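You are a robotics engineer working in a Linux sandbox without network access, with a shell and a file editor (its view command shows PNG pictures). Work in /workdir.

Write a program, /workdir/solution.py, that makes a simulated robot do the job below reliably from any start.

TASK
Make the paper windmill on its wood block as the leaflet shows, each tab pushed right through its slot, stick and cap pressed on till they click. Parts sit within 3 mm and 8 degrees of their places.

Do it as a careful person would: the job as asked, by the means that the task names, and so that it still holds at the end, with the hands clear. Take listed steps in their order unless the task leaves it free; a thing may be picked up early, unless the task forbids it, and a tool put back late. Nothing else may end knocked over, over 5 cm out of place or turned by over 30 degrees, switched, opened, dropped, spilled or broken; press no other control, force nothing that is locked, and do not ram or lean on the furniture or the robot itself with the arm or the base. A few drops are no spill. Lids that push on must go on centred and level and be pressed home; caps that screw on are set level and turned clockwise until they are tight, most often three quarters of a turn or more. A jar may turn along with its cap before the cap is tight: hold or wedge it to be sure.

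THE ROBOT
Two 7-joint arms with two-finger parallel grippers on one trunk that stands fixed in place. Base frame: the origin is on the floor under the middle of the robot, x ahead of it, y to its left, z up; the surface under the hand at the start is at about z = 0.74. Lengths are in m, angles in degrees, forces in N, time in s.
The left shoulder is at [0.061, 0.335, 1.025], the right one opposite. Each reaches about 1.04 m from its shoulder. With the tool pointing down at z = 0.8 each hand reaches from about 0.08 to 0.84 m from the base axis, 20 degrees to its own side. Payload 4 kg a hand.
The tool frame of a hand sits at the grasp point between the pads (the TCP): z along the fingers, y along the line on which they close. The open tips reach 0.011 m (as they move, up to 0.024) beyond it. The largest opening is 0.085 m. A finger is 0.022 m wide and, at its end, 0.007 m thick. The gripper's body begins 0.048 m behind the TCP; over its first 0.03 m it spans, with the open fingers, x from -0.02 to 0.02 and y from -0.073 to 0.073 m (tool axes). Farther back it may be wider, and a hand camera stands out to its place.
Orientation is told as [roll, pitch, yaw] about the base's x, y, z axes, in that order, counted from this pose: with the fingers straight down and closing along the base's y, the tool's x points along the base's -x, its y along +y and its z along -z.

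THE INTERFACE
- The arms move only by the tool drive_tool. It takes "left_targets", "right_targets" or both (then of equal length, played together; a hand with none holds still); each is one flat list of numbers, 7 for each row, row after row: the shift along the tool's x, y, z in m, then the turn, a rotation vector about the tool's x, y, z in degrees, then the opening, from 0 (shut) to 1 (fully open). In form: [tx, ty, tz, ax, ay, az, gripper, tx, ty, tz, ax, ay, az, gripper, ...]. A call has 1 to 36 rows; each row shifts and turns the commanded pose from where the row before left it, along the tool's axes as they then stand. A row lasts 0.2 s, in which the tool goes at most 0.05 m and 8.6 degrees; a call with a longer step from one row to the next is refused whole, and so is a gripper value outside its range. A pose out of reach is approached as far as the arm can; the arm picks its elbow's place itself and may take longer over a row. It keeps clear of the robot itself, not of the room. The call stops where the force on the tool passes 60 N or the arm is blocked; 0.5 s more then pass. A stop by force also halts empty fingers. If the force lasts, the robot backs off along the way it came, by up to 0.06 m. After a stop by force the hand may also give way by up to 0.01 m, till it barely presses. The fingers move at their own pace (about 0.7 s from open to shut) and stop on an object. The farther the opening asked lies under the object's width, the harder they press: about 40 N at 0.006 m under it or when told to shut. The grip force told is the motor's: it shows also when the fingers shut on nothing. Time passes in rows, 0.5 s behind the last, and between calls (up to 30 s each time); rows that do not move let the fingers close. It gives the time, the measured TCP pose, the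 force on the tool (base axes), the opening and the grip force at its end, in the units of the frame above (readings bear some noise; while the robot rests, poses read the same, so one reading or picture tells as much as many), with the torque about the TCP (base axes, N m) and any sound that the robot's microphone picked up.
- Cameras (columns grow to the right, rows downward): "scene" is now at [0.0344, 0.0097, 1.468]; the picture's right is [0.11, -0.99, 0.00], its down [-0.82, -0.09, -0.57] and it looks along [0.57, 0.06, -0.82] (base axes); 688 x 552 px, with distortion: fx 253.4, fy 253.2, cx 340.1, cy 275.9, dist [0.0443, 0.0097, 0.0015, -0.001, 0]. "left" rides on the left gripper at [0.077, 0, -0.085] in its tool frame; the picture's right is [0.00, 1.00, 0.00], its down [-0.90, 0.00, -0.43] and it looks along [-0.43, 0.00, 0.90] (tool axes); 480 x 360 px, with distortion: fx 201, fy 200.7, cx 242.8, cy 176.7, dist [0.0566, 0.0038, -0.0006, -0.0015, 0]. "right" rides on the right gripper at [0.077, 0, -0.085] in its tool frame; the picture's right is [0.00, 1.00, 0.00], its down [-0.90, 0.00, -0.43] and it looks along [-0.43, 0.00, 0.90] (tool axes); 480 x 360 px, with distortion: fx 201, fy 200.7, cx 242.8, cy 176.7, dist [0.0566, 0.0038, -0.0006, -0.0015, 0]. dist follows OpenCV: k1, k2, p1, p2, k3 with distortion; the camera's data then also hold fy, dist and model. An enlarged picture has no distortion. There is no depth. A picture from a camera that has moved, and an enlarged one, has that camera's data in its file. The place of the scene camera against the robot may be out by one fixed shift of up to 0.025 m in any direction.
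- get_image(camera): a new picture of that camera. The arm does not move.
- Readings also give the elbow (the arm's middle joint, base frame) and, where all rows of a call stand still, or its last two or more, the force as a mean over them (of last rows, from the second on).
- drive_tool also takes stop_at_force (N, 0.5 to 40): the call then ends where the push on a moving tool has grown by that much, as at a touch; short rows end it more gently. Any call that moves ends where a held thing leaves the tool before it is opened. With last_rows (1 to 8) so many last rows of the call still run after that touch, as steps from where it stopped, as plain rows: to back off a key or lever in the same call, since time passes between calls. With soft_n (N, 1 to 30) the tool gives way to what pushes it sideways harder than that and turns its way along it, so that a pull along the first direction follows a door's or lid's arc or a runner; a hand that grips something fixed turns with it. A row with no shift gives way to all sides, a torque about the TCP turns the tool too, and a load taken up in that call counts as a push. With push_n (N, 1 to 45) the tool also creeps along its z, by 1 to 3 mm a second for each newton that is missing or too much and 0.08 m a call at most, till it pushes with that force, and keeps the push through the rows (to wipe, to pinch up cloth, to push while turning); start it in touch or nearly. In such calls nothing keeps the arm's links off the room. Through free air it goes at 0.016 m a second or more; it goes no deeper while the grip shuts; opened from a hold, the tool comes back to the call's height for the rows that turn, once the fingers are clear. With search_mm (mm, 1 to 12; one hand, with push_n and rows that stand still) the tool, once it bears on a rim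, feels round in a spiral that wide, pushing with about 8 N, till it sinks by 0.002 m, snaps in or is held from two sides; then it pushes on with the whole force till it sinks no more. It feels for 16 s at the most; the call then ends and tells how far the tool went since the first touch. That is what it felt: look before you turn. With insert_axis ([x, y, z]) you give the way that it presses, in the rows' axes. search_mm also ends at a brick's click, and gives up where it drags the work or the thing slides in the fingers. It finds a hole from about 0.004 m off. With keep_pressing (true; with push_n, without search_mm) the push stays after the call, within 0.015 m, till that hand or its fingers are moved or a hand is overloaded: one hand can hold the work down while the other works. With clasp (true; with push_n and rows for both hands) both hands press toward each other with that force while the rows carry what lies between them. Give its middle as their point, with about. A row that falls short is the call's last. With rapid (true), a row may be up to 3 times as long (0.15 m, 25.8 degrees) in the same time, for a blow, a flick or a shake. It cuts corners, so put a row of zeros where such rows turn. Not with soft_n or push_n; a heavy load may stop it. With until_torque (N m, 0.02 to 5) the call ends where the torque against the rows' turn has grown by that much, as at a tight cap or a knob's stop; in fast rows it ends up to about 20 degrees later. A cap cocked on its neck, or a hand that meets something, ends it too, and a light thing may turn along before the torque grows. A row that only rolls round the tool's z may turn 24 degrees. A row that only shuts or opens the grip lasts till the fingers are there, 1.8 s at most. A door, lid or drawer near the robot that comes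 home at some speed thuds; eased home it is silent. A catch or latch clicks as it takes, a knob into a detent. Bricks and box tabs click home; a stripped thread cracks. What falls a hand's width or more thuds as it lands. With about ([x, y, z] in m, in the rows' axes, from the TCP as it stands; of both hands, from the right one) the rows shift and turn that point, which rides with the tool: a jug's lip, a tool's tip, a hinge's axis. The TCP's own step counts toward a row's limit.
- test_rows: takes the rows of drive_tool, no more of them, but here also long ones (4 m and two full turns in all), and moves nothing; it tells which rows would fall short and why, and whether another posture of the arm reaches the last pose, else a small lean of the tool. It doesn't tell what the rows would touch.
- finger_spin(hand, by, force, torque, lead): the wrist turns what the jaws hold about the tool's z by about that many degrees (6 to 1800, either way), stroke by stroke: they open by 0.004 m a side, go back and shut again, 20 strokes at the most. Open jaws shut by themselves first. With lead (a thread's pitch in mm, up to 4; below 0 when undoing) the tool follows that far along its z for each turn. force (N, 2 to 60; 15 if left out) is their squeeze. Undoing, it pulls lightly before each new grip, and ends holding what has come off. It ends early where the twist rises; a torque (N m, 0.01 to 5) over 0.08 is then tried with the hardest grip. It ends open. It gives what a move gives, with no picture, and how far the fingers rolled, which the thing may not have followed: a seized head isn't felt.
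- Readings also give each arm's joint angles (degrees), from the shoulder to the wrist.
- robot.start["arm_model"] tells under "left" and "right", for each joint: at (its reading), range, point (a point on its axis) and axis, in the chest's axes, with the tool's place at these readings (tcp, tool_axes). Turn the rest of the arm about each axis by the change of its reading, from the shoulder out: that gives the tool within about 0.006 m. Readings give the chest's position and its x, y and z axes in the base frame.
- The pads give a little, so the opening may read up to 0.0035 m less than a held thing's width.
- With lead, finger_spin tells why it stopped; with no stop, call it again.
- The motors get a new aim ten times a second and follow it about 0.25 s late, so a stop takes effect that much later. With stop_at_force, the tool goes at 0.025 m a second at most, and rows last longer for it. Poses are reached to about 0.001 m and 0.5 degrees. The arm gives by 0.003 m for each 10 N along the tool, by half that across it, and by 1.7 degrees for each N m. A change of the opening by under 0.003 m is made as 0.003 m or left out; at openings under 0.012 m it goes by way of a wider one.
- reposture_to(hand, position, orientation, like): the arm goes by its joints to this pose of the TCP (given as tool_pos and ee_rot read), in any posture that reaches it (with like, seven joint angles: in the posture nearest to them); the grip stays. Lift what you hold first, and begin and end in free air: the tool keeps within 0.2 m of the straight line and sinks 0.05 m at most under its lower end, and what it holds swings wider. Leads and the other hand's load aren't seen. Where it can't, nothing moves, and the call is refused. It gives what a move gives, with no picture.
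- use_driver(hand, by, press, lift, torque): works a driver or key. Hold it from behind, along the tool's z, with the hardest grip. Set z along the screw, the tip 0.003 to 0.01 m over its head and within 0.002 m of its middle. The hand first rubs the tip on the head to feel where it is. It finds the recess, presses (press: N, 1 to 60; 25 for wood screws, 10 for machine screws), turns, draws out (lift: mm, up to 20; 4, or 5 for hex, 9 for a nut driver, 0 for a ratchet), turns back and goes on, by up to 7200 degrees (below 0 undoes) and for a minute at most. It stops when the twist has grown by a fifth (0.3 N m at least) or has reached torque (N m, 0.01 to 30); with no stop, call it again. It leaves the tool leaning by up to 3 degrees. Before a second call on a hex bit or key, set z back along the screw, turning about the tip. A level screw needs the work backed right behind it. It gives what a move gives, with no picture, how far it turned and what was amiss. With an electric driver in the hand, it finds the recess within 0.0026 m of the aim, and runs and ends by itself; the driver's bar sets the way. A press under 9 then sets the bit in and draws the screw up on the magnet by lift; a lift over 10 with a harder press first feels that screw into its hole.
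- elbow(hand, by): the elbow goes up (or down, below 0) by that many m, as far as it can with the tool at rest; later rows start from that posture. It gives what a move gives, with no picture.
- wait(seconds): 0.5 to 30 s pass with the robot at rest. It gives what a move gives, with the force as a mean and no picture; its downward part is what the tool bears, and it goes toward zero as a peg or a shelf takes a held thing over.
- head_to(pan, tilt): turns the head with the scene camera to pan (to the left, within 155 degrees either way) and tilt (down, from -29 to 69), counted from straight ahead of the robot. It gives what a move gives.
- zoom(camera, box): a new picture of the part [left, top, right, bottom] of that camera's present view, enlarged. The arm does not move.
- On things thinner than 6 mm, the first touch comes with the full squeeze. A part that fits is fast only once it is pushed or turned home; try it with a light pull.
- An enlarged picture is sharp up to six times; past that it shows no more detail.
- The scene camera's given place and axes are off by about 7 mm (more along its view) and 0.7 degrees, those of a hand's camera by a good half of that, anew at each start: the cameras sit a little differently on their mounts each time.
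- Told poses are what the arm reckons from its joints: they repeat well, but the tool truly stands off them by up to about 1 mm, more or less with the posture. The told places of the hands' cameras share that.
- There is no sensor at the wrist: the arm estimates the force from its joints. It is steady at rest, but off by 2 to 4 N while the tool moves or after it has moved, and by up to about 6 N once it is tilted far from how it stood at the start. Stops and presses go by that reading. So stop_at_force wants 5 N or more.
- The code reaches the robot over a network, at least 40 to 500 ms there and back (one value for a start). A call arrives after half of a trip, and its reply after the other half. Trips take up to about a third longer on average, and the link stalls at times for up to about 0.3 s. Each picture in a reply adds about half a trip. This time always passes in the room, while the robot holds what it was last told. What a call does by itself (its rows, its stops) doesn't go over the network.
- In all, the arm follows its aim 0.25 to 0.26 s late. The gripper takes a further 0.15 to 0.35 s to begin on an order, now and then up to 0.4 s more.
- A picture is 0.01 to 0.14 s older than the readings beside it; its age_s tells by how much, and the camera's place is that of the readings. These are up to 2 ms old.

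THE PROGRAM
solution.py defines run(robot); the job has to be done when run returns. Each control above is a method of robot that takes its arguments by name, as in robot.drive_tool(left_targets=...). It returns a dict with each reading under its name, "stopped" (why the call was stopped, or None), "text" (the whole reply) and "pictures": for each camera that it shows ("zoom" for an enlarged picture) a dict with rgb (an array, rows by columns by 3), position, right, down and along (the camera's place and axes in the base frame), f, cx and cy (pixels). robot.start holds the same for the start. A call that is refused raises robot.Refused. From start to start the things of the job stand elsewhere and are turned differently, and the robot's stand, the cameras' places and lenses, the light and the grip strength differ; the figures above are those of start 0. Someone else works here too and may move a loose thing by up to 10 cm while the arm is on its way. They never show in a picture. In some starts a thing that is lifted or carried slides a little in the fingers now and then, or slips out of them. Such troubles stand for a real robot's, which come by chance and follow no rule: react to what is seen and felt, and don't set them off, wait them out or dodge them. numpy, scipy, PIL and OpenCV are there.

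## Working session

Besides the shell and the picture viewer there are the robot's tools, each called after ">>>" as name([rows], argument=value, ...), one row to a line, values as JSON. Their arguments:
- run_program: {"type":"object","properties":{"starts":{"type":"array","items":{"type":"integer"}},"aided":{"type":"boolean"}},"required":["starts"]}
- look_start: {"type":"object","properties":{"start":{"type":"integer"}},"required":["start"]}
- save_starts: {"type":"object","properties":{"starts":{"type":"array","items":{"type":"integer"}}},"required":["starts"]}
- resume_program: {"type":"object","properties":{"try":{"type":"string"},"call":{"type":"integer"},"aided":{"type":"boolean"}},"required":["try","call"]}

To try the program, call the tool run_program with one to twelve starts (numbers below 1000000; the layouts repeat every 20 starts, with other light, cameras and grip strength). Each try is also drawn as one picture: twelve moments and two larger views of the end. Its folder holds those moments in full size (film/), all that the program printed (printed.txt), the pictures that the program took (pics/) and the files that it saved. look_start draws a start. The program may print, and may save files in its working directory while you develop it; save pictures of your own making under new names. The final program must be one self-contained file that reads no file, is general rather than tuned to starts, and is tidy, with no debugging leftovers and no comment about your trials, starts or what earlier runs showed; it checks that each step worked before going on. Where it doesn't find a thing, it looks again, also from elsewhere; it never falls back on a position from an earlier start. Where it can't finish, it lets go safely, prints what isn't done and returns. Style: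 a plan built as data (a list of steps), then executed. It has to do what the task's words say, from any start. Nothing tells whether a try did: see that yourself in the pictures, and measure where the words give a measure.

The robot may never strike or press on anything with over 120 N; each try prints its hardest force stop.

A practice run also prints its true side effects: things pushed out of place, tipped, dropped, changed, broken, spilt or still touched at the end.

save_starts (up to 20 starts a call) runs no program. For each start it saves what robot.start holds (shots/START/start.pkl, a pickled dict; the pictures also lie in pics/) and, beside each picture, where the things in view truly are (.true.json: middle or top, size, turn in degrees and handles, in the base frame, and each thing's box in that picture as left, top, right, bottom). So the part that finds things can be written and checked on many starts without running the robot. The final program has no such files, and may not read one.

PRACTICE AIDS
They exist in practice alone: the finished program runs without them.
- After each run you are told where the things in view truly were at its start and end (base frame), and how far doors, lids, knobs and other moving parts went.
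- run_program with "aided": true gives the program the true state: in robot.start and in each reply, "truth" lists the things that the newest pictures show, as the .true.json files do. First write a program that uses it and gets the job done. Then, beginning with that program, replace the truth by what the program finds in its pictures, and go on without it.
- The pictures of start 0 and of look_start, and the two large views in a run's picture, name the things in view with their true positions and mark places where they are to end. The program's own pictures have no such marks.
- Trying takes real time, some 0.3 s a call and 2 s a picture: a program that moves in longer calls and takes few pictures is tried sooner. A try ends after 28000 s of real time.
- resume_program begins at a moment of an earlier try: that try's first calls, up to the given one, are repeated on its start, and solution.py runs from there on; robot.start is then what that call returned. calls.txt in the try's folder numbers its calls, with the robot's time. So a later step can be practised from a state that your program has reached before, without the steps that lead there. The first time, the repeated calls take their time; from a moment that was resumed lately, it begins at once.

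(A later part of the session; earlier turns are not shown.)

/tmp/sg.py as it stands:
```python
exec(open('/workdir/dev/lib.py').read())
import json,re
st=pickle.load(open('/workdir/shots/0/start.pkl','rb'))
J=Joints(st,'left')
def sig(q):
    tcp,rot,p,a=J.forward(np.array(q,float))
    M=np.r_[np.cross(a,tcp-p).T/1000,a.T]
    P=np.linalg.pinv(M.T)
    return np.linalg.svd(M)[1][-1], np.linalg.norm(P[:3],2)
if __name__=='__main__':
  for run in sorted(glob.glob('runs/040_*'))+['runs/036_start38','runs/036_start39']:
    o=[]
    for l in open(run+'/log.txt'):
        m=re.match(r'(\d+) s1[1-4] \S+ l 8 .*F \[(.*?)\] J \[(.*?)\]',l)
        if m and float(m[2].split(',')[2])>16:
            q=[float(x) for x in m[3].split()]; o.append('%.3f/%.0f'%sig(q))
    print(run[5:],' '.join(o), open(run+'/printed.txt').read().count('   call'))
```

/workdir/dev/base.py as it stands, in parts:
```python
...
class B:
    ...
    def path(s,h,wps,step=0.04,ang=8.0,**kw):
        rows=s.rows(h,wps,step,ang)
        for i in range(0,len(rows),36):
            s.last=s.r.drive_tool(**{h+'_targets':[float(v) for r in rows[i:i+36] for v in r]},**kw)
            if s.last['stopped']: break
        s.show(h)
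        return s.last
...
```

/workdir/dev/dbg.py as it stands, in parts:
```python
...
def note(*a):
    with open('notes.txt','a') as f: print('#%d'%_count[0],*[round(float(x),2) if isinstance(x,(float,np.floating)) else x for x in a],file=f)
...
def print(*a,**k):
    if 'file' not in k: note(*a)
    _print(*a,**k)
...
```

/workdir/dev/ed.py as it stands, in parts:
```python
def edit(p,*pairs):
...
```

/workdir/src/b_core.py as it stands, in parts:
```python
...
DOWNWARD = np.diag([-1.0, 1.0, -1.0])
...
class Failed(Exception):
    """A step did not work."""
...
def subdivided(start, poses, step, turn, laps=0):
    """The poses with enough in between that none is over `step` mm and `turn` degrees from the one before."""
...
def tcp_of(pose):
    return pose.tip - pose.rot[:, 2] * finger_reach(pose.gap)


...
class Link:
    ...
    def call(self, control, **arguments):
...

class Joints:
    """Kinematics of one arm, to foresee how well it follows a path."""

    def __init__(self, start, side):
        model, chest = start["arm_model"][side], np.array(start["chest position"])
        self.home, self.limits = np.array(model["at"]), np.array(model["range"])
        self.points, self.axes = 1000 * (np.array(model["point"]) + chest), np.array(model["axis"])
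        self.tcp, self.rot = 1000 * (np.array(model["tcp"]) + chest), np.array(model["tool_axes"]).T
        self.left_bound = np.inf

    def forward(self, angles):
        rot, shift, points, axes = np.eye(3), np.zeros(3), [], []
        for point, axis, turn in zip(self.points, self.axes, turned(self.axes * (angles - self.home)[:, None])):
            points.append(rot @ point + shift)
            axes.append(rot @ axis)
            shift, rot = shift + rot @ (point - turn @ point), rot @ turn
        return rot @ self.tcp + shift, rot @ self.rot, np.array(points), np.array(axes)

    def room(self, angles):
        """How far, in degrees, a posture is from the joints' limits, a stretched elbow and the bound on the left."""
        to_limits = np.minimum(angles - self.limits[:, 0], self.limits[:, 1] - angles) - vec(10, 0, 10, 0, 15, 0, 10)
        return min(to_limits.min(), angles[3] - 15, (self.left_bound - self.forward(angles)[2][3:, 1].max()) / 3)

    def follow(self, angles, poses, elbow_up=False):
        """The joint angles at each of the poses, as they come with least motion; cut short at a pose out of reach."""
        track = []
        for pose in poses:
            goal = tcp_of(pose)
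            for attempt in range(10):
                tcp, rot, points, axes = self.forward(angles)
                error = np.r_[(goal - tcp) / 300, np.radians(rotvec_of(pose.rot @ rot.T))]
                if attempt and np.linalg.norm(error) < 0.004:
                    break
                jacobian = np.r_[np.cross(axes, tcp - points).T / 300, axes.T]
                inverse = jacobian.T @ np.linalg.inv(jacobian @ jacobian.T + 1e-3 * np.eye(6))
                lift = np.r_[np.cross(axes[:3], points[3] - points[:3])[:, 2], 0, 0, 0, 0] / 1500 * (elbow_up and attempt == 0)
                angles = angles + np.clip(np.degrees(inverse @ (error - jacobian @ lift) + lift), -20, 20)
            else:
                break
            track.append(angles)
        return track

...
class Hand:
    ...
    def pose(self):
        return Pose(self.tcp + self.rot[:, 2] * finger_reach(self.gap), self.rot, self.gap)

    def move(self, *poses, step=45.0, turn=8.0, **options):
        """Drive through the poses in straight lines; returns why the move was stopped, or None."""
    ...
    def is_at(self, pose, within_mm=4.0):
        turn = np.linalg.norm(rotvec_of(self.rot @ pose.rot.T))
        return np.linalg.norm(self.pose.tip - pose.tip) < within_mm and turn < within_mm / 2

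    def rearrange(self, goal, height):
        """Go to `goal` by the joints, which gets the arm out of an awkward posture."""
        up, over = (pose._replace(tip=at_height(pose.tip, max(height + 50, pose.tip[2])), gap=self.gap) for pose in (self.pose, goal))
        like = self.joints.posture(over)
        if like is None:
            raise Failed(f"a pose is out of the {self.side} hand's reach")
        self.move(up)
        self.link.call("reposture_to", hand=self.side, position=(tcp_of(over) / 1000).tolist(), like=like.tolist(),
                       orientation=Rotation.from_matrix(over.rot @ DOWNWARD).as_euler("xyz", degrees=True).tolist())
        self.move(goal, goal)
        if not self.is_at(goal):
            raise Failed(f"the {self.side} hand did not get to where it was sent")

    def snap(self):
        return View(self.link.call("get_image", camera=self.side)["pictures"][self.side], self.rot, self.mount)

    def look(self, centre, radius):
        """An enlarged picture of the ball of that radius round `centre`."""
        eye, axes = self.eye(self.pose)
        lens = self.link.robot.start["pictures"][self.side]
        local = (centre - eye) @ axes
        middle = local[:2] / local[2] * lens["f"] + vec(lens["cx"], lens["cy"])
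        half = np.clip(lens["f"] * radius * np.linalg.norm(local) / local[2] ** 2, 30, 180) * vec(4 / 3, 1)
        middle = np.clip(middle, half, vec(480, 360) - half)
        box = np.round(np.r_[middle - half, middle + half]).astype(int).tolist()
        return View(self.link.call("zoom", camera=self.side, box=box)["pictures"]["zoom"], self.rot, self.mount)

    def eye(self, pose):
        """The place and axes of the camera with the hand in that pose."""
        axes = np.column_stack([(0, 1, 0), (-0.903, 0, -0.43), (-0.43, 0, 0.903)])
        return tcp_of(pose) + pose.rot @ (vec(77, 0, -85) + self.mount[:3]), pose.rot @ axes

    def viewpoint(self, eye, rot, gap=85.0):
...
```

```bash
cd /workdir; grep -c reposture runs/04*/calls.txt runs/036*/calls.txt | tr '\n' ' '; grep -h -B1 -A1 reposture runs/0{2,3,4}*/calls.txt | head -30; for r in runs/040_start{44,45,49,60}; do grep -E " s1[01] [0-9.]+ [lr] " $r/log.txt | sed -n 1,12p | cut -c1-170; echo; done
```

```text
runs/040_start44/calls.txt:1 runs/040_start45/calls.txt:0 runs/040_start46/calls.txt:0 runs/040_start47/calls.txt:0 runs/040_start48/calls.txt:0 runs/040_start49/calls.txt:0 runs/040_start50/calls.txt:0 runs/040_start51/calls.txt:0 runs/040_start52/calls.txt:0 runs/040_start53/calls.txt:0 runs/040_start60/calls.txt:0 runs/040_start61/calls.txt:1 runs/036_start32/calls.txt:1 runs/036_start33/calls.txt:0 runs/036_start34/calls.txt:0 runs/036_start35/calls.txt:0 runs/036_start36/calls.txt:0 runs/036_start37/calls.txt:1 runs/036_start38/calls.txt:0 runs/036_start39/calls.txt:1 runs/036_start40/calls.txt:0 runs/036_start41/calls.txt:0 runs/036_start42/calls.txt:0 runs/036_start43/calls.txt:0 84 140.8 s drive_tool
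85 144.3 s reposture_to
86 145.3 s drive_tool
--
111 184.6 s drive_tool
112 188.5 s reposture_to
113 189.4 s drive_tool
--
70 111.9 s drive_tool
71 113.4 s reposture_to
72 114.4 s drive_tool
--
74 118.5 s drive_tool
75 119.4 s reposture_to
76 120.4 s drive_tool
--
81 127.3 s drive_tool
82 128.3 s reposture_to
83 129.3 s drive_tool
--
308 565.1 s drive_tool
309 574.0 s reposture_to
310 575.0 s drive_tool
--
337 630.7 s drive_tool
338 632.2 s reposture_to
339 633.4 s drive_tool
--
16 31.1 s drive_tool
17 32.8 s reposture_to
90 s10 164.5 l 24 [383.9 -13.9 922.6] [-0.3, -39.8, -69.5] w 0.0092 F [-1.8, -1.1, -0.8] J [-14  34 -64 128  89   8 128] E [ 278  395 1379] 
91 s10 166.5 r 6 [ 426.8 -342.2  851.2] [0.4, 20.1, -89.2] w 0.0 F [0.6, 1.5, 0.9] J [-12  28   8 116 -31  48 134] E [ 254 -378 1395] 
92 s10 168.4 r 6 [ 434.9 -216.2  895.4] [-0.5, 39.9, -85.6] w 0.0851 F [1.1, 2.3, 2.0] J [-13  31  -1 113 -45  59 138] E [ 269 -385 1386] 
94 s10 171.6 r 11 [ 394.3 -179.2  916.3] [-18.3, 17.6, -157.8] w 0.0851 F [0.6, 1.8, 1.1] J [ 15  12  12 128 -44  38  56] E [ 146 -312 1436] 
96 s10 175.3 r 13 [ 415.6 -136.1  932.4] [-7.0, -7.0, 125.5] w 0.0851 F [1.4, 1.0, 0.9] J [ 47  18  32 111 -24  51 -57] E [ 157 -236 1423] 
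98 s10 178.8 r 12 [ 438.4 -192.3  915.3] [-30.0, -0.1, -160.0] w 0.0851 F [0.8, 2.4, 2.7] J [  8  28  12 104 -36  66  45] E [ 260 -309 1394] 
101 s11 181.5 l 5 [ 416.6 -100.4  872.7] [0.2, -30.3, -70.1] w 0.0092 F [-1.0, -1.1, 1.2] J [  5  49 -62 109  74  30 143] E [ 372  312 1307] 
102 s11 182.5 l 2 [ 422.8 -120.1  836.5] [-0.2, -29.7, -69.9] w 0.0092 F [-2.8, -0.7, 0.4] J [ 10  52 -57 106  79  28 139] E [ 387  281 1285] 
103 s11 184.7 l 8 [ 423.6 -119.8  832.4] [0.1, -30.0, -69.9] w 0.0095 F [-0.7, 2.8, 9.6] J [ 10  52 -56 106  80  27 137] E [ 386  279 1285] 
104 s11 185.9 r 3 [ 440.  -203.5  914.1] [-30.0, -0.1, -160.0] w 0.0605 F [0.7, 2.6, 0.7] J [  6  29  13 104 -36  67  46] E [ 263 -313 1393] 
106 s11 192.0 r 19 [ 350.8 -235.7  837.7] [-12.1, -0.1, 81.3] w 0.0 F [1.6, 1.3, 1.5] J [ 60  20  45 140 -33  16 -86] E [ 141 -204 1418] 
107 s11 193.0 r 2 [ 350.4 -235.1  824.4] [-12.1, -0.1, 81.3] w 0.0 F [1.4, 2.1, 1.0] J [ 54  22  38 141 -38  13 -82] E [ 159 -203 1413] 

90 s10 177.7 l 16 [546.2 -96.  938. ] [35.0, -17.9, -139.1] w 0.0257 F [0.5, 1.1, -0.7] J [ 29  35  -1  92 -51  33 -37] E [ 274  219 1369] 
91 s10 181.3 l 10 [532.4 -61.6 922.5] [0.0, -40.1, -69.8] w 0.0091 F [-0.8, 0.9, -1.1] J [ 32  33   8 102 -68  33 -81] E [ 256  214 1379] 
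92 s10 183.2 r 6 [ 575.2 -390.   850. ] [0.0, 20.2, -89.9] w 0.0 F [-3.3, 0.0, 0.3] J [-17  44   1  83 -23  62 121] E [ 336 -421 1329] 
93 s10 185.3 r 6 [ 581.  -264.4  894.2] [-0.1, 39.9, -84.9] w 0.0852 F [-2.3, -0.3, 0.6] J [-18  46  -8  80 -34  71 124] E [ 346 -431 1316] 
95 s10 188.9 r 11 [ 551.  -222.7  916. ] [-18.1, 17.7, -157.9] w 0.0852 F [-3.1, -1.0, 1.9] J [  4  28   9 101 -38  50  54] E [ 261 -321 1394] 
97 s10 193.0 r 13 [ 571.2 -186.7  931.8] [-6.9, -7.4, 125.7] w 0.0852 F [-1.8, -1.1, 0.8] J [ 31  36  35  84 -32  67 -43] E [ 278 -208 1363] 
99 s10 196.9 r 12 [ 585.1 -244.7  915.5] [-29.9, -0.1, -160.1] w 0.0852 F [-2.3, 1.7, 1.2] J [  0  45  11  71 -34  82  39] E [ 359 -338 1320] 
102 s11 200.1 l 5 [ 563.7 -148.7  872.6] [-0.2, -29.8, -70.3] w 0.0091 F [0.3, 2.1, -0.4] J [  47   47   20   79  -50   41 -111] E [ 274  109 1312] 
103 s11 201.2 l 2 [ 571.3 -167.6  835.4] [0.0, -30.0, -70.0] w 0.0091 F [-0.4, 1.0, -0.3] J [  47   51   18   76  -52   38 -110] E [ 289   93 1286] 
104 s11 203.5 l 8 [ 572.9 -168.   831.6] [0.2, -30.5, -70.1] w 0.0096 F [-2.2, 3.8, 10.2] J [  46   52   17   77  -53   37 -109] E [ 292   94 1284] 
105 s11 204.9 r 3 [ 597.6 -255.2  916.9] [-29.9, -0.1, -160.1] w 0.0605 F [-2.9, 0.9, 1.6] J [ -2  47  11  67 -34  84  39] E [ 368 -344 1311] 
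107 s11 211.1 r 19 [ 502.3 -280.4  838.5] [-12.2, 0.0, 80.8] w 0.0 F [-0.3, -1.3, 0.1] J [ 42  34  47 117 -44  33 -66] E [ 245 -175 1370] 

88 s10 159.6 l 16 [ 450.9 -143.4  943. ] [34.9, -18.1, -139.0] w 0.0253 F [0.5, 0.4, -0.9] J [ 38  29  -4 102 -52  23 -44] E [ 226  207 1392] 
89 s10 162.8 l 10 [ 436.3 -111.6  922.3] [0.2, -40.2, -69.9] w 0.0084 F [0.6, 1.9, 1.1] J [ 38  28  -2 112 -77  19 -80] E [ 217  214 1398] 
90 s10 164.6 r 6 [ 476.8 -440.2  848.6] [0.0, 20.0, -89.9] w 0.0 F [3.5, -0.4, -0.9] J [-33  37  -8  99 -16  55 126] E [ 268 -471 1362] 
91 s10 166.5 r 6 [ 485.1 -315.1  894.3] [-0.1, 40.1, -85.1] w 0.0851 F [1.8, 0.4, -1.1] J [-35  40 -19  97 -27  65 129] E [ 277 -488 1349] 
93 s10 169.8 r 11 [ 446.1 -280.1  916.1] [-18.3, 17.4, -158.0] w 0.0851 F [0.9, -2.5, 0.6] J [-14  18  -3 118 -35  45  62] E [ 187 -368 1424] 
95 s10 173.5 r 13 [ 464.1 -235.6  932.2] [-7.3, -7.1, 125.8] w 0.0851 F [1.5, -1.1, -2.4] J [ 19  20  17 107 -20  54 -46] E [ 199 -289 1420] 
97 s10 177.0 r 12 [ 487.2 -287.4  915.5] [-30.0, 0.1, -160.1] w 0.0851 F [2.1, 1.4, -1.6] J [-14  35  -2  92 -25  72  44] E [ 291 -391 1371] 
100 s11 179.7 l 5 [ 467.7 -198.4  872.1] [-0.1, -30.0, -70.5] w 0.0084 F [1.1, 1.0, 0.2] J [  62   43   25   88  -56   35 -113] E [ 202   78 1330] 
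101 s11 180.7 l 2 [ 475.  -218.3  836.2] [-0.1, -30.0, -69.9] w 0.0084 F [0.1, 2.1, 0.6] J [  61   48   23   86  -59   32 -113] E [ 217   57 1304] 
102 s11 182.9 l 8 [ 475.  -218.1  832. ] [0.0, -30.1, -69.5] w 0.0084 F [-1.7, 1.3, 9.9] J [  61   48   23   86  -59   31 -112] E [ 218   56 1302] 
103 s11 184.2 r 3 [ 487.3 -296.5  908.2] [-30.0, 0.0, -160.1] w 0.0604 F [2.9, 1.7, -1.6] J [-14  36  -2  92 -25  71  45] E [ 295 -396 1368] 
105 s11 190.0 r 19 [ 402.8 -333.9  837.9] [-12.1, 0.3, 81.4] w 0.0 F [2.4, 0.5, -0.8] J [ 21  20  25 135 -24  16 -74] E [ 199 -283 1419] 

88 s10 170.9 l 16 [500.3   3.7 939.9] [35.2, -18.1, -139.5] w 0.0255 F [2.4, -0.8, 1.3] J [  2  29 -25 108 -44  26 -31] E [ 261  329 1395] 
89 s10 174.2 l 10 [486.9  37.2 922.5] [0.0, -39.9, -69.9] w 0.0092 F [0.7, 0.2, 1.2] J [  4  26 -16 116 -64  27 -72] E [ 245  322 1403] 
90 s10 176.2 r 6 [ 524.  -292.   848.6] [0.0, 19.8, -91.0] w 0.0 F [0.2, -0.2, 1.2] J [  4  37  19 100 -38  55 126] E [ 313 -318 1361] 
91 s10 178.2 r 6 [ 536.5 -165.6  895.5] [-0.5, 40.2, -85.2] w 0.0851 F [0.4, -1.2, 1.2] J [  1  40   8  94 -50  67 130] E [ 330 -330 1348] 
93 s10 181.7 r 11 [ 496.6 -133.8  916.1] [-18.1, 17.8, -158.0] w 0.0851 F [0.6, -0.2, 1.0] J [ 30  24  26 110 -48  46  53] E [ 216 -248 1407] 
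95 s10 185.6 r 13 [512.1 -88.5 931.7] [-6.8, -7.2, 125.4] w 0.0851 F [0.5, 0.4, -0.2] J [ 54  36  51  91 -41  67 -47] E [ 216 -129 1360] 
97 s10 189.4 r 12 [ 534.4 -136.1  915. ] [-30.2, -0.1, -159.9] w 0.0851 F [0.4, -1.5, 1.0] J [ 20  40  25  84 -45  77  40] E [ 321 -244 1343] 
100 s11 192.4 l 5 [518.3 -49.5 871.9] [0.0, -30.0, -70.0] w 0.0092 F [1.5, 0.9, 0.8] J [  30   36    1  100  -45   28 -102] E [ 277  209 1365] 
101 s11 193.6 l 2 [525.4 -69.1 836.2] [0.0, -30.0, -70.1] w 0.0092 F [2.6, 0.6, 0.2] J [  30   41   -1   98  -47   24 -100] E [ 302  194 1341] 
102 s11 195.9 l 8 [526.4 -68.9 832. ] [0.1, -30.4, -70.0] w 0.0092 F [0.9, 2.8, 9.6] J [ 30  42  -2  98 -48  23 -99] E [ 306  196 1339] 
103 s11 197.3 r 3 [ 538.7 -154.2  916.5] [-30.0, 0.2, -159.9] w 0.0601 F [1.9, 0.7, 1.7] J [ 18  41  27  84 -45  79  42] E [ 324 -248 1342] 
105 s11 203.4 r 19 [ 449.2 -181.8  838.6] [-11.7, 0.3, 79.9] w 0.0 F [1.0, 1.7, -0.4] J [ 69  40  63 121 -51  39 -74] E [ 166  -79 1346] 
```

```bash
cd /workdir; sed -n '/^#25[0-9]/,$p' runs/040_start53/notes.txt | cut -c1-200 | head -40; grep -E "^2(5[5-9]|6[0-9]|7[0-2]) " runs/040_start53/log.txt | cut -c1-220
```

```text
#250 handle [ 0.17  0.57 -1.11] 0.0 [-3.4  0.   7.6]
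#250 == saved s16 t 528.3
#253 wheel [-0.25  0.33  0.2   0.28 -0.1 ] 0.78
#253 == saved s17 t 535.1
#262 take [0.08 0.17 0.25] 18.0
#264    call 264 stopped in row 9 (left hand): the held thing left the tool; the commanded pose is now the 
#264 Trying to put the second bead on the pin: the left hand was stopped on its way: stopped in row 9 (left hand): the held thing left the tool; the commanded pose is now the measured one.
#276 take [-0.14 -1.21 -0.13] 18.0
#281 held [-0.6  2.3  0. ] 256.68
#283 entered 0.22 [ 0.4  -0.1  -4.78] [-0.6 -1.6 -0.4]
#284 down False [-0.2  -0.4   0.02] [-0.5 -1.6  1.5] 5
#287 on pin [(array([-0.34, -0.38,  0.  ]), np.float64(258.92))]
#287 == saved s18 t 607.0
#295 take [-0.02 -0.1   0.14] 16.0
#299 held [-1.01 -1.54  0.  ] 179.03
#301 entered 0.42 [-0.36 -0.11 -4.58] [-1.5 -2.1  0.5]
#302 down False [-0.16 -0.24  2.44] [-1.1 -1.8  2.1] 5
#305 on pin [(array([0.44, 0.43, 0.  ]), np.float64(193.4))]
#305 == saved s19 t 636.8
#308 press 5 [ 0.8  -0.9   0.83] [-1.  -0.8  4.5] 5
#309 press 7 [ 1.36 -0.61 -0.36] [ 0.4  1.7 16.3] 6
#310 pressed [ 1.95 -1.31 29.06]
#310 == saved s20 t 646.2
#311 == saved s21 t 648.0
#313 wheel [ 0.17 -0.51  0.48 -0.03 -0.61] 0.76
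#313 angles [77.  82.  82.5 83.5]
#313 on pin [(array([ 0.34, -0.11,  0.  ]), np.float64(173.44))]
#316 == saved s22 t 660.5
#316 FINISHED
256 s18 546.2 l 16 [512.8 375.3 960.3] [-13.5, -8.5, -149.2] w 0.0725 F [1.7, 0.1, -0.5] J [ -6  35  -9  77  12  83 -35] E [ 296  361 1372] 
257 s18 550.3 l 17 [461.  376.9 824.8] [0.1, 37.1, -44.7] w 0.0605 F [1.6, -1.0, -0.1] J [  21   51   21   87    8   74 -143] E [ 368  219 1289] 
259 s18 552.6 l 3 [457.7 382.6 799.2] [0.1, 37.0, -44.7] w 0.0285 F [1.0, 0.6, -0.1] J [  20   53   21   88    8   70 -143] E [ 378  218 1276] 
260 s18 554.3 l 5 [457.7 382.4 779.1] [0.1, 37.0, -45.2] w 0.0285 F [2.9, 2.2, -1.8] J [  20   55   20   88    7   68 -143] E [ 386  214 1264] 
261 s18 555.4 l 2 [457.9 382.4 779.4] [0.1, 37.0, -45.2] w 0.0285 F [2.9, 2.2, -1.7] J [  20   55   20   88    7   68 -143] E [ 386  214 1264] 
262 s18 556.7 l 1 [457.7 382.4 779.5] [0.1, 37.0, -45.2] w 0.018 F [3.0, 1.9, -1.7] J [  20   55   20   88    7   68 -143] E [ 386  215 1265] 
263 s18 558.0 l 3 [458.  382.6 809.4] [0.1, 36.9, -45.2] w 0.018 F [1.2, -0.4, -2.1] J [  20   52   20   88    9   71 -143] E [ 373  222 1284] 
264 s18 561.0 l 16 [479.2 289.6 903.8] [-19.3, 16.2, -87.5] w 0.012 F [0.7, 0.3, 0.6] J [  16   40    7   82    6   82 -108] E [ 320  258 1348] stopped in row 9 (left hand): the held thing left the tool; the commanded po
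265 s18 562.3 l 1 [479.1 289.7 903.8] [-19.3, 16.2, -87.5] w 0.028 F [0.8, 0.3, 0.6] J [  16   40    7   82    6   82 -108] E [ 320  258 1348] 
266 s18 564.2 l 6 [491.1 281.4 935.8] [-19.2, 16.2, -87.5] w 0.028 F [0.3, 0.4, -1.0] J [  17   39    7   76    6   88 -107] E [ 317  257 1350] 
267 s18 568.8 l 16 [ 546.8  340.8 1001.3] [7.0, -3.7, 151.5] w 0.0673 F [0.7, -1.1, -0.9] J [-19  34 -27  72  10  83  22] E [ 279  411 1375] 
268 s18 571.6 l 10 [ 574.8  368.3 1029.7] [0.3, 14.0, 90.1] w 0.0853 F [0.1, -1.0, -3.0] J [-36  39 -47  67  13  83  85] E [ 266  486 1357] 
270 s18 577.7 l 16 [510.9 328.  955.8] [-15.9, -3.0, -149.6] w 0.0712 F [1.5, -0.3, -1.7] J [  2  33  -9  81  15  79 -45] E [ 287  328 1379] 
271 s18 581.4 l 15 [464.9 296.2 824.7] [0.2, 37.1, -60.0] w 0.0605 F [0.8, -0.3, 0.1] J [  31   50   17   88   12   72 -143] E [ 339  166 1294] 
```

```bash
cd /workdir; grep -H "held thing left" runs/*/log.txt | sed -E 's/^runs\/([^/]*)\/log.txt:([0-9]+ [a-z0-9]* [0-9.]+ [lr] [0-9]+) (\[[^]]*\]).* w ([0-9.]+) .*(stopped in row [0-9]+).*/\1 \2 \3 w\4 \5/' | head -60; ls runs | grep -E "^0(2[1-9]|3|4)" | sed 's/_start.*//' | uniq -c | tr '\n' ' '
```

```text
028_start5 117 s7 209.6 l 6 [ 561.2 -140.6  839.9] w0.0064 stopped in row 6
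029_start13 348 s10 700.7 r 8 [ 601.2 -152.5  847.9] w0.0352 stopped in row 7
031_start24 117 s7 200.5 r 14 [ 466.8 -170.5  857.4] w0.0581 stopped in row 3
036_start36 190 s13 370.2 r 14 [ 566.4 -319.6  858.2] w0.0601 stopped in row 3
040_start53 264 s18 561.0 l 16 [479.2 289.6 903.8] w0.012 stopped in row 9
      3 021       1 022       1 023       1 024       1 025       1 026       1 027       4 028       1 029       1 030      12 031       1 032       1 033       3 034       1 035      12 036       1 037       1 038       1 039      12 040 
```

```bash
cd /workdir; for r in runs/03[16]_* runs/040_*; do echo "${r#runs/} | $(grep -h 'in hand' $r/notes.txt | grep -v card | sed -E 's/#[0-9]+ in hand//' | tr '\n' ';') | $(grep -h 'card in hand' $r/notes.txt | head -1 | sed -E 's/#[0-9]+ card in hand//' | cut -d']' -f1,2) | $(grep -h ' held \[' $r/notes.txt | sed -E 's/#[0-9]+ held (\[[^]]*\]).*/\1/' | tr '\n' ' ')"; done | tr -s ' '
```

```text
031_start20 | [-0.89 -0.48 1.34] 0.56; | [-0.74 3.84 -0.53] [-0.39 0.34 2.27 | [-0.41 -0.24 0. ] 
031_start21 | [-0.26 -1.78 0.84] 0.49; | [-1.32 4.14 0.31] [0.36 0.34 1.81 | [-2.34 1.52 0. ] 
031_start22 | [-0.38 -0.43 0.92] 0.54; | [-1.09 2.29 0.71] [-0.49 0.77 2.53 | [-0.68 -0.49 0. ] [-1.79 1.83 0. ] [-0.32 0.32 0. ] 
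031_start23 | [ 0.85 -0.95 0.95] -0.39; | [-0.03 2.46 -1.17] [-0.72 -0.3 0.98 | [-1.02 0.06 0. ] [-1.96 1.85 0. ] [-1.25 -0.97 0. ] 
031_start24 | [ 1.13 -1.2 1.24] -0.05; | [-0.45 3.07 1.18] [0.34 0.1 2.33 | [-1.35 1.23 0. ] [-1.51 0.6 0. ] [-0.4 1.19 0. ] 
031_start25 | [-1.71 -0.42 -0.15] 0.54; | [-0.29 4.99 -0.11] [-0.14 0.06 1.74 | [-0.07 -0.36 0. ] [-0.21 -1.83 0. ] [0.29 1.55 0. ] 
031_start26 | [0.22 1.21 0.25] -0.69; | [ 0.35 2.8 -1.38] [-0.34 -0.07 1.68 | [ 0.99 -2.32 0. ] [ 0.76 -2.14 0. ] [ 0.59 -1.6 0. ] 
031_start27 | [-0.22 -1.33 1.06] 0.41; | [-0.47 3.99 -0.03] [-0.2 0.23 2.29 | [-0.46 -0.63 0. ] [-0.52 1.92 0. ] [-1.67 1.87 0. ] 
031_start28 | [-1.15 1.24 0.29] -0.43; | [ 0.45 3.16 -1.27] [-0.42 -0.18 1.72 | [ 1.85 -2.92 0. ] 
031_start29 | [0.49 0.63 1.15] -0.3; | [-0.9 3.26 -0.53] [-0.31 0.08 1.14 | [ 0.17 -1.91 0. ] 
031_start30 | [-2.35 1.22 1.45] 0.66; | [-0.05 3.78 -0.75] [-0.13 -0.01 2.25 | [2.92 2.1 0. ] [0.99 1.67 0. ] [0.83 1.82 0. ] 
031_start31 | [1. 0.21 0.92] -0.15; | [0.24 4.45 0.16] [0.15 0.59 2.29 | [ 1.15 -0.34 0. ] [ 0.3 -0.62 0. ] [ 0.9 -0.43 0. ] 
036_start32 | [0.97 0.39 0.63] -0.96; | [ 0.09 2.53 -0.09] [-0.33 0.04 1.37 | [-0.9 -2.07 0. ] [ 0.73 -4.09 0. ] [ 0.72 -3.28 0. ] 
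036_start33 | [0.87 0.66 1.51] -0.3; | [-0.21 4.98 -0.5 ] [-0.18 0.02 1.17 | [ 0.98 -0.53 0. ] [ 0.36 -2.34 0. ] [ 0.69 -1.03 0. ] 
036_start34 | [-1.6 0.45 1.46] 0.06; | [-0.98 2.9 -1.2 ] [-0.7 1. 2.33 | [ 1.05 -1.26 0. ] [ 0.72 -1.01 0. ] [ 0.41 -0.62 0. ] 
036_start35 | [1.18 0.12 0.51] -0.8; | [0.4 4.35 0.78] [ 0.24 -0.15 1.29 | [ 0.74 -1.27 0. ] [ 1.11 -1.45 0. ] [ 0.59 -3.33 0. ] 
036_start36 | [-0.59 -1.73 0.12] 0.99; | [-1.08 4.87 1.12] [0.39 0.2 2.93 | [-0.61 0.33 0. ] [-0.65 0.82 0. ] [-0.24 -0.46 0. ] 
036_start37 | [ 2.23 -1.23 0.05] -0.35; | [-0.35 3.8 -0.93] [-0.52 0.47 1.53 | [-2.52 3.29 0. ] [-1.54 -0.77 0. ] [-0.5 -2.11 0. ] 
036_start38 | [-1.81 0.33 -1.27] -0.11; | [0.1 3.63 0.21] [-0.05 0.58 1.64 | [0.71 1.65 0. ] [1.13 0.68 0. ] [1.83 1.31 0. ] 
036_start39 | [ 1.79 -0.43 0.67] -0.34; | [ 0.35 3.41 -0.55] [-0.44 0.42 3.03 | [-1.25 -1.39 0. ] [-1.48 -2.31 0. ] [-0.56 -1.86 0. ] 
036_start40 | [0.03 0.51 0.67] -0.75; | [-2.08 3.09 -0.95] [-0.45 0.54 1.66 | [ 0.99 -3. 0. ] 
036_start41 | [-1.92 0.97 -1.88] -0.1; [ 0.54 -0.43 -1.2 ] 0.0; [1.07 0.26 1.43] -0.09; | [ 2.13 4.89 -1.04] [-0.35 -0.2 -0.14 | [ 1.2 -0.12 0. ] [ 1.2 -0.91 0. ] [ 1. -0.51 0. ] 
036_start42 | [ 1.72 -0.82 1.13] -0.0; | [-0.52 2.48 0.23] [-0.28 0.51 2.15 | [-0.56 0.3 0. ] [-1.18 -0.23 0. ] [-1.61 -1.46 0. ] 
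036_start43 | [-1.74 -0.98 -0.89] -0.1; [ 0.95 -0.31 1.54] 0.02; | [-0.54 3.65 0.48] [0.07 0.61 2.11 | [-0.49 -0.26 0. ] [ 0.28 -3.33 0. ] [0.5 0.65 0. ] 
040_start44 | [-0.11 0.54 0.55] -0.88; | [-1.3 2.91 -0.48] [-0.03 0.32 1.86 | [ 0.35 -1.26 0. ] [ 0.54 -0.63 0. ] [ 1.05 -2.66 0. ] 
040_start45 | [-1.12 -0.82 0.69] 0.58; | [-0.81 2.96 -0.33] [-0.23 0.83 2.1 | [-0.99 0.12 0. ] [-1.5 2.92 0. ] [0.56 0.53 0. ] 
040_start46 | [-1.12 -0.04 -0.02] 0.32; | [0.22 2.89 0.15] [0.18 0.09 2.67 | [0.28 1.13 0. ] [0.05 1.45 0. ] [0.2 0.74 0. ] 
040_start47 | [-0.52 -0.09 1.16] 0.47; | [-0.58 4.06 0.07] [-0.15 0.2 2.08 | [-0.58 -0.23 0. ] [0.54 0.21 0. ] [-0.7 0.75 0. ] 
040_start48 | [-1.93 -0.09 1.44] -0.03; [ 0.84 -0.29 1.87] 0.06; | [-1.51 3.87 -0.73] [-0.48 0.58 2.58 | [ 0.68 -0.13 0. ] [0.65 0.14 0. ] [-0.64 0.5 0. ] 
040_start49 | [-2.32 0.47 -1.39] 0.61; | [ 0.13 3.99 -0.26] [-0.19 -0.32 0.95 | [1.25 1.16 0. ] [0.59 2.04 0. ] [1.08 1.52 0. ] 
040_start50 | [1.14 0.71 1.08] -0.9; | [-0.31 2.88 -1.5 ] [-0.34 0.17 1.04 | [ 0.82 -2.21 0. ] [-0.59 -3.5 0. ] [-0.68 -3.05 0. ] 
040_start51 | [ 1.03 -1.25 1.17] 0.32; | [-0.32 2.32 -2.06] [-0.36 0.35 1.3 | [-1.75 1.62 0. ] [-1.2 2.11 0. ] [-1.04 -1.41 0. ] 
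040_start52 | [ 1.19 -1.36 1.36] 0.26; | [-0.65 3.57 -0.57] [ 0.31 -0.33 1.67 | [-0.33 -2.54 0. ] [-1.48 -0.24 0. ] [-0.81 -0.64 0. ] 
040_start53 | [ 0.94 -1.23 0.2 ] 0.18; | [-0.78 3.51 0.52] [0.3 0.51 1.99 | [-0.86 -1.16 0. ] [-0.6 2.3 0. ] [-1.01 -1.54 0. ] 
040_start60 | [-0.61 1.42 0.52] -1.1; | [ 0.28 3.6 -0.71] [-0.14 0.02 1.25 | [ 0.58 -4.27 0. ] [ 0.43 -3.41 0. ] [ 1.66 -0.57 0. ] 
040_start61 | [-0.56 -1.06 1.27] 0.39; | [-0.91 3.56 -1.17] [-0.15 0.05 1.11 | [-1.61 2.19 0. ] [-1.21 1.8 0. ] [-0.96 0.93 0. ] 
```

```bash
cd /workdir; cat dev/ed.py
python3 - <<'E'
import sys; sys.path.insert(0,'/workdir/dev')
from ed import edit
edit('/workdir/src/b_core.py',
('''    def room(self, angles):
''','''    def jacobian(self, angles):
        tcp, _, points, axes = self.forward(angles)
        return np.r_[np.cross(axes, tcp - points).T / 300, axes.T]

    def steadiness(self, angles):
        """How far a posture is from a singular one, in which the arm can neither move nor feel well."""
        return np.linalg.svd(self.jacobian(angles), compute_uv=False)[-1]

    def swings(self, angles, pose):
        """Other postures for the same pose, with the elbow swung either way; the nearest come first."""
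        sides = []
        for sign in (1, -1):
            track, way = [angles], sign * np.linalg.svd(self.jacobian(angles))[2][-1]
            for _ in range(16):
                spare = np.linalg.svd(self.jacobian(track[-1]))[2][-1]
                way = spare * np.sign(spare @ way)
                track += self.follow(track[-1] + 9 * way, [pose])
            sides.append(track[1:])
        return [posture for pair in zip(*sides) for posture in pair]

    def room(self, angles):
'''),
('''                jacobian = np.r_[np.cross(axes, tcp - points).T / 300, axes.T]
''','''                jacobian = self.jacobian(angles)
'''),
('''        self.move(up)
        self.link.call("reposture_to", hand=self.side, position=(tcp_of(over) / 1000).tolist(), like=like.tolist(),
                       orientation=Rotation.from_matrix(over.rot @ DOWNWARD).as_euler("xyz", degrees=True).tolist())
        self.move(goal, goal)
        if not self.is_at(goal):
            raise Failed(f"the {self.side} hand did not get to where it was sent")
''','''        self.move(up)
        self.reposture(over, like)
        self.move(goal, goal)
        if not self.is_at(goal):
            raise Failed(f"the {self.side} hand did not get to where it was sent")

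    def reposture(self, pose, like):
        self.link.call("reposture_to", hand=self.side, position=(tcp_of(pose) / 1000).tolist(), like=like.tolist(),
                       orientation=Rotation.from_matrix(pose.rot @ DOWNWARD).as_euler("xyz", degrees=True).tolist())

    def brace_for(self, *poses):
        """Swing the elbow, if need be, so that the arm passes no singular posture on its way through these poses."""
        joints, ahead = self.joints, subdivided(self.pose, poses, 30, 4)

        def merit(angles):
            track = joints.follow(angles, ahead)
            if len(track) < len(ahead) or min(map(joints.room, track)) < 5:
                return 0.0
            return min(STEADY_ENOUGH, *map(joints.steadiness, track))

        present = self.angles
        best = max([present, *joints.swings(present, self.pose)], key=merit)
        note("brace", present, merit(present), best, merit(best))
        if best is not present:
            self.reposture(self.pose, best)
'''),
('''class Joints:
''','''STEADY_ENOUGH = 0.2


class Joints:
'''))
E
cat > /tmp/sg3.py <<'E'
exec(open('/tmp/sg.py').read().split("if __name__")[0])
import time
for q in ([40,47,-10,96,-92,10,-65],[8,47,-31,105,-70,6,-65],[17,52,-40,102,-72,-9,-70],[34,50,-1,87,-70,23,-83],[9,49,-26,97,-47,12,-87],[39,39,-2,117,54,-22,152],[4,57,-59,116,122,26,103],[47,44,8,104,-102,23,-58]):
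    print(q,'%.3f'%sig(q)[0],'%.3f'%J.steadiness(np.array(q,float)))
E
python3 /tmp/sg3.py
```

```text
def edit(p,*pairs):
    s=open(p).read()
    for a,b in pairs:
        if isinstance(a,tuple):
            i=s.index(a[0]); j=s.index(a[1],i) if a[1] else len(s); s=s[:i]+b+s[j:]
        else:
            assert s.count(a)==1,(p,a,s.count(a)); s=s.replace(a,b)
    open(p,'w').write(s)
[40, 47, -10, 96, -92, 10, -65] 0.033 0.056
[8, 47, -31, 105, -70, 6, -65] 0.052 0.090
[17, 52, -40, 102, -72, -9, -70] 0.046 0.080
[34, 50, -1, 87, -70, 23, -83] 0.094 0.163
[9, 49, -26, 97, -47, 12, -87] 0.112 0.193
[39, 39, -2, 117, 54, -22, 152] 0.089 0.159
[4, 57, -59, 116, 122, 26, 103] 0.103 0.183
[47, 44, 8, 104, -102, 23, -58] 0.074 0.129
```

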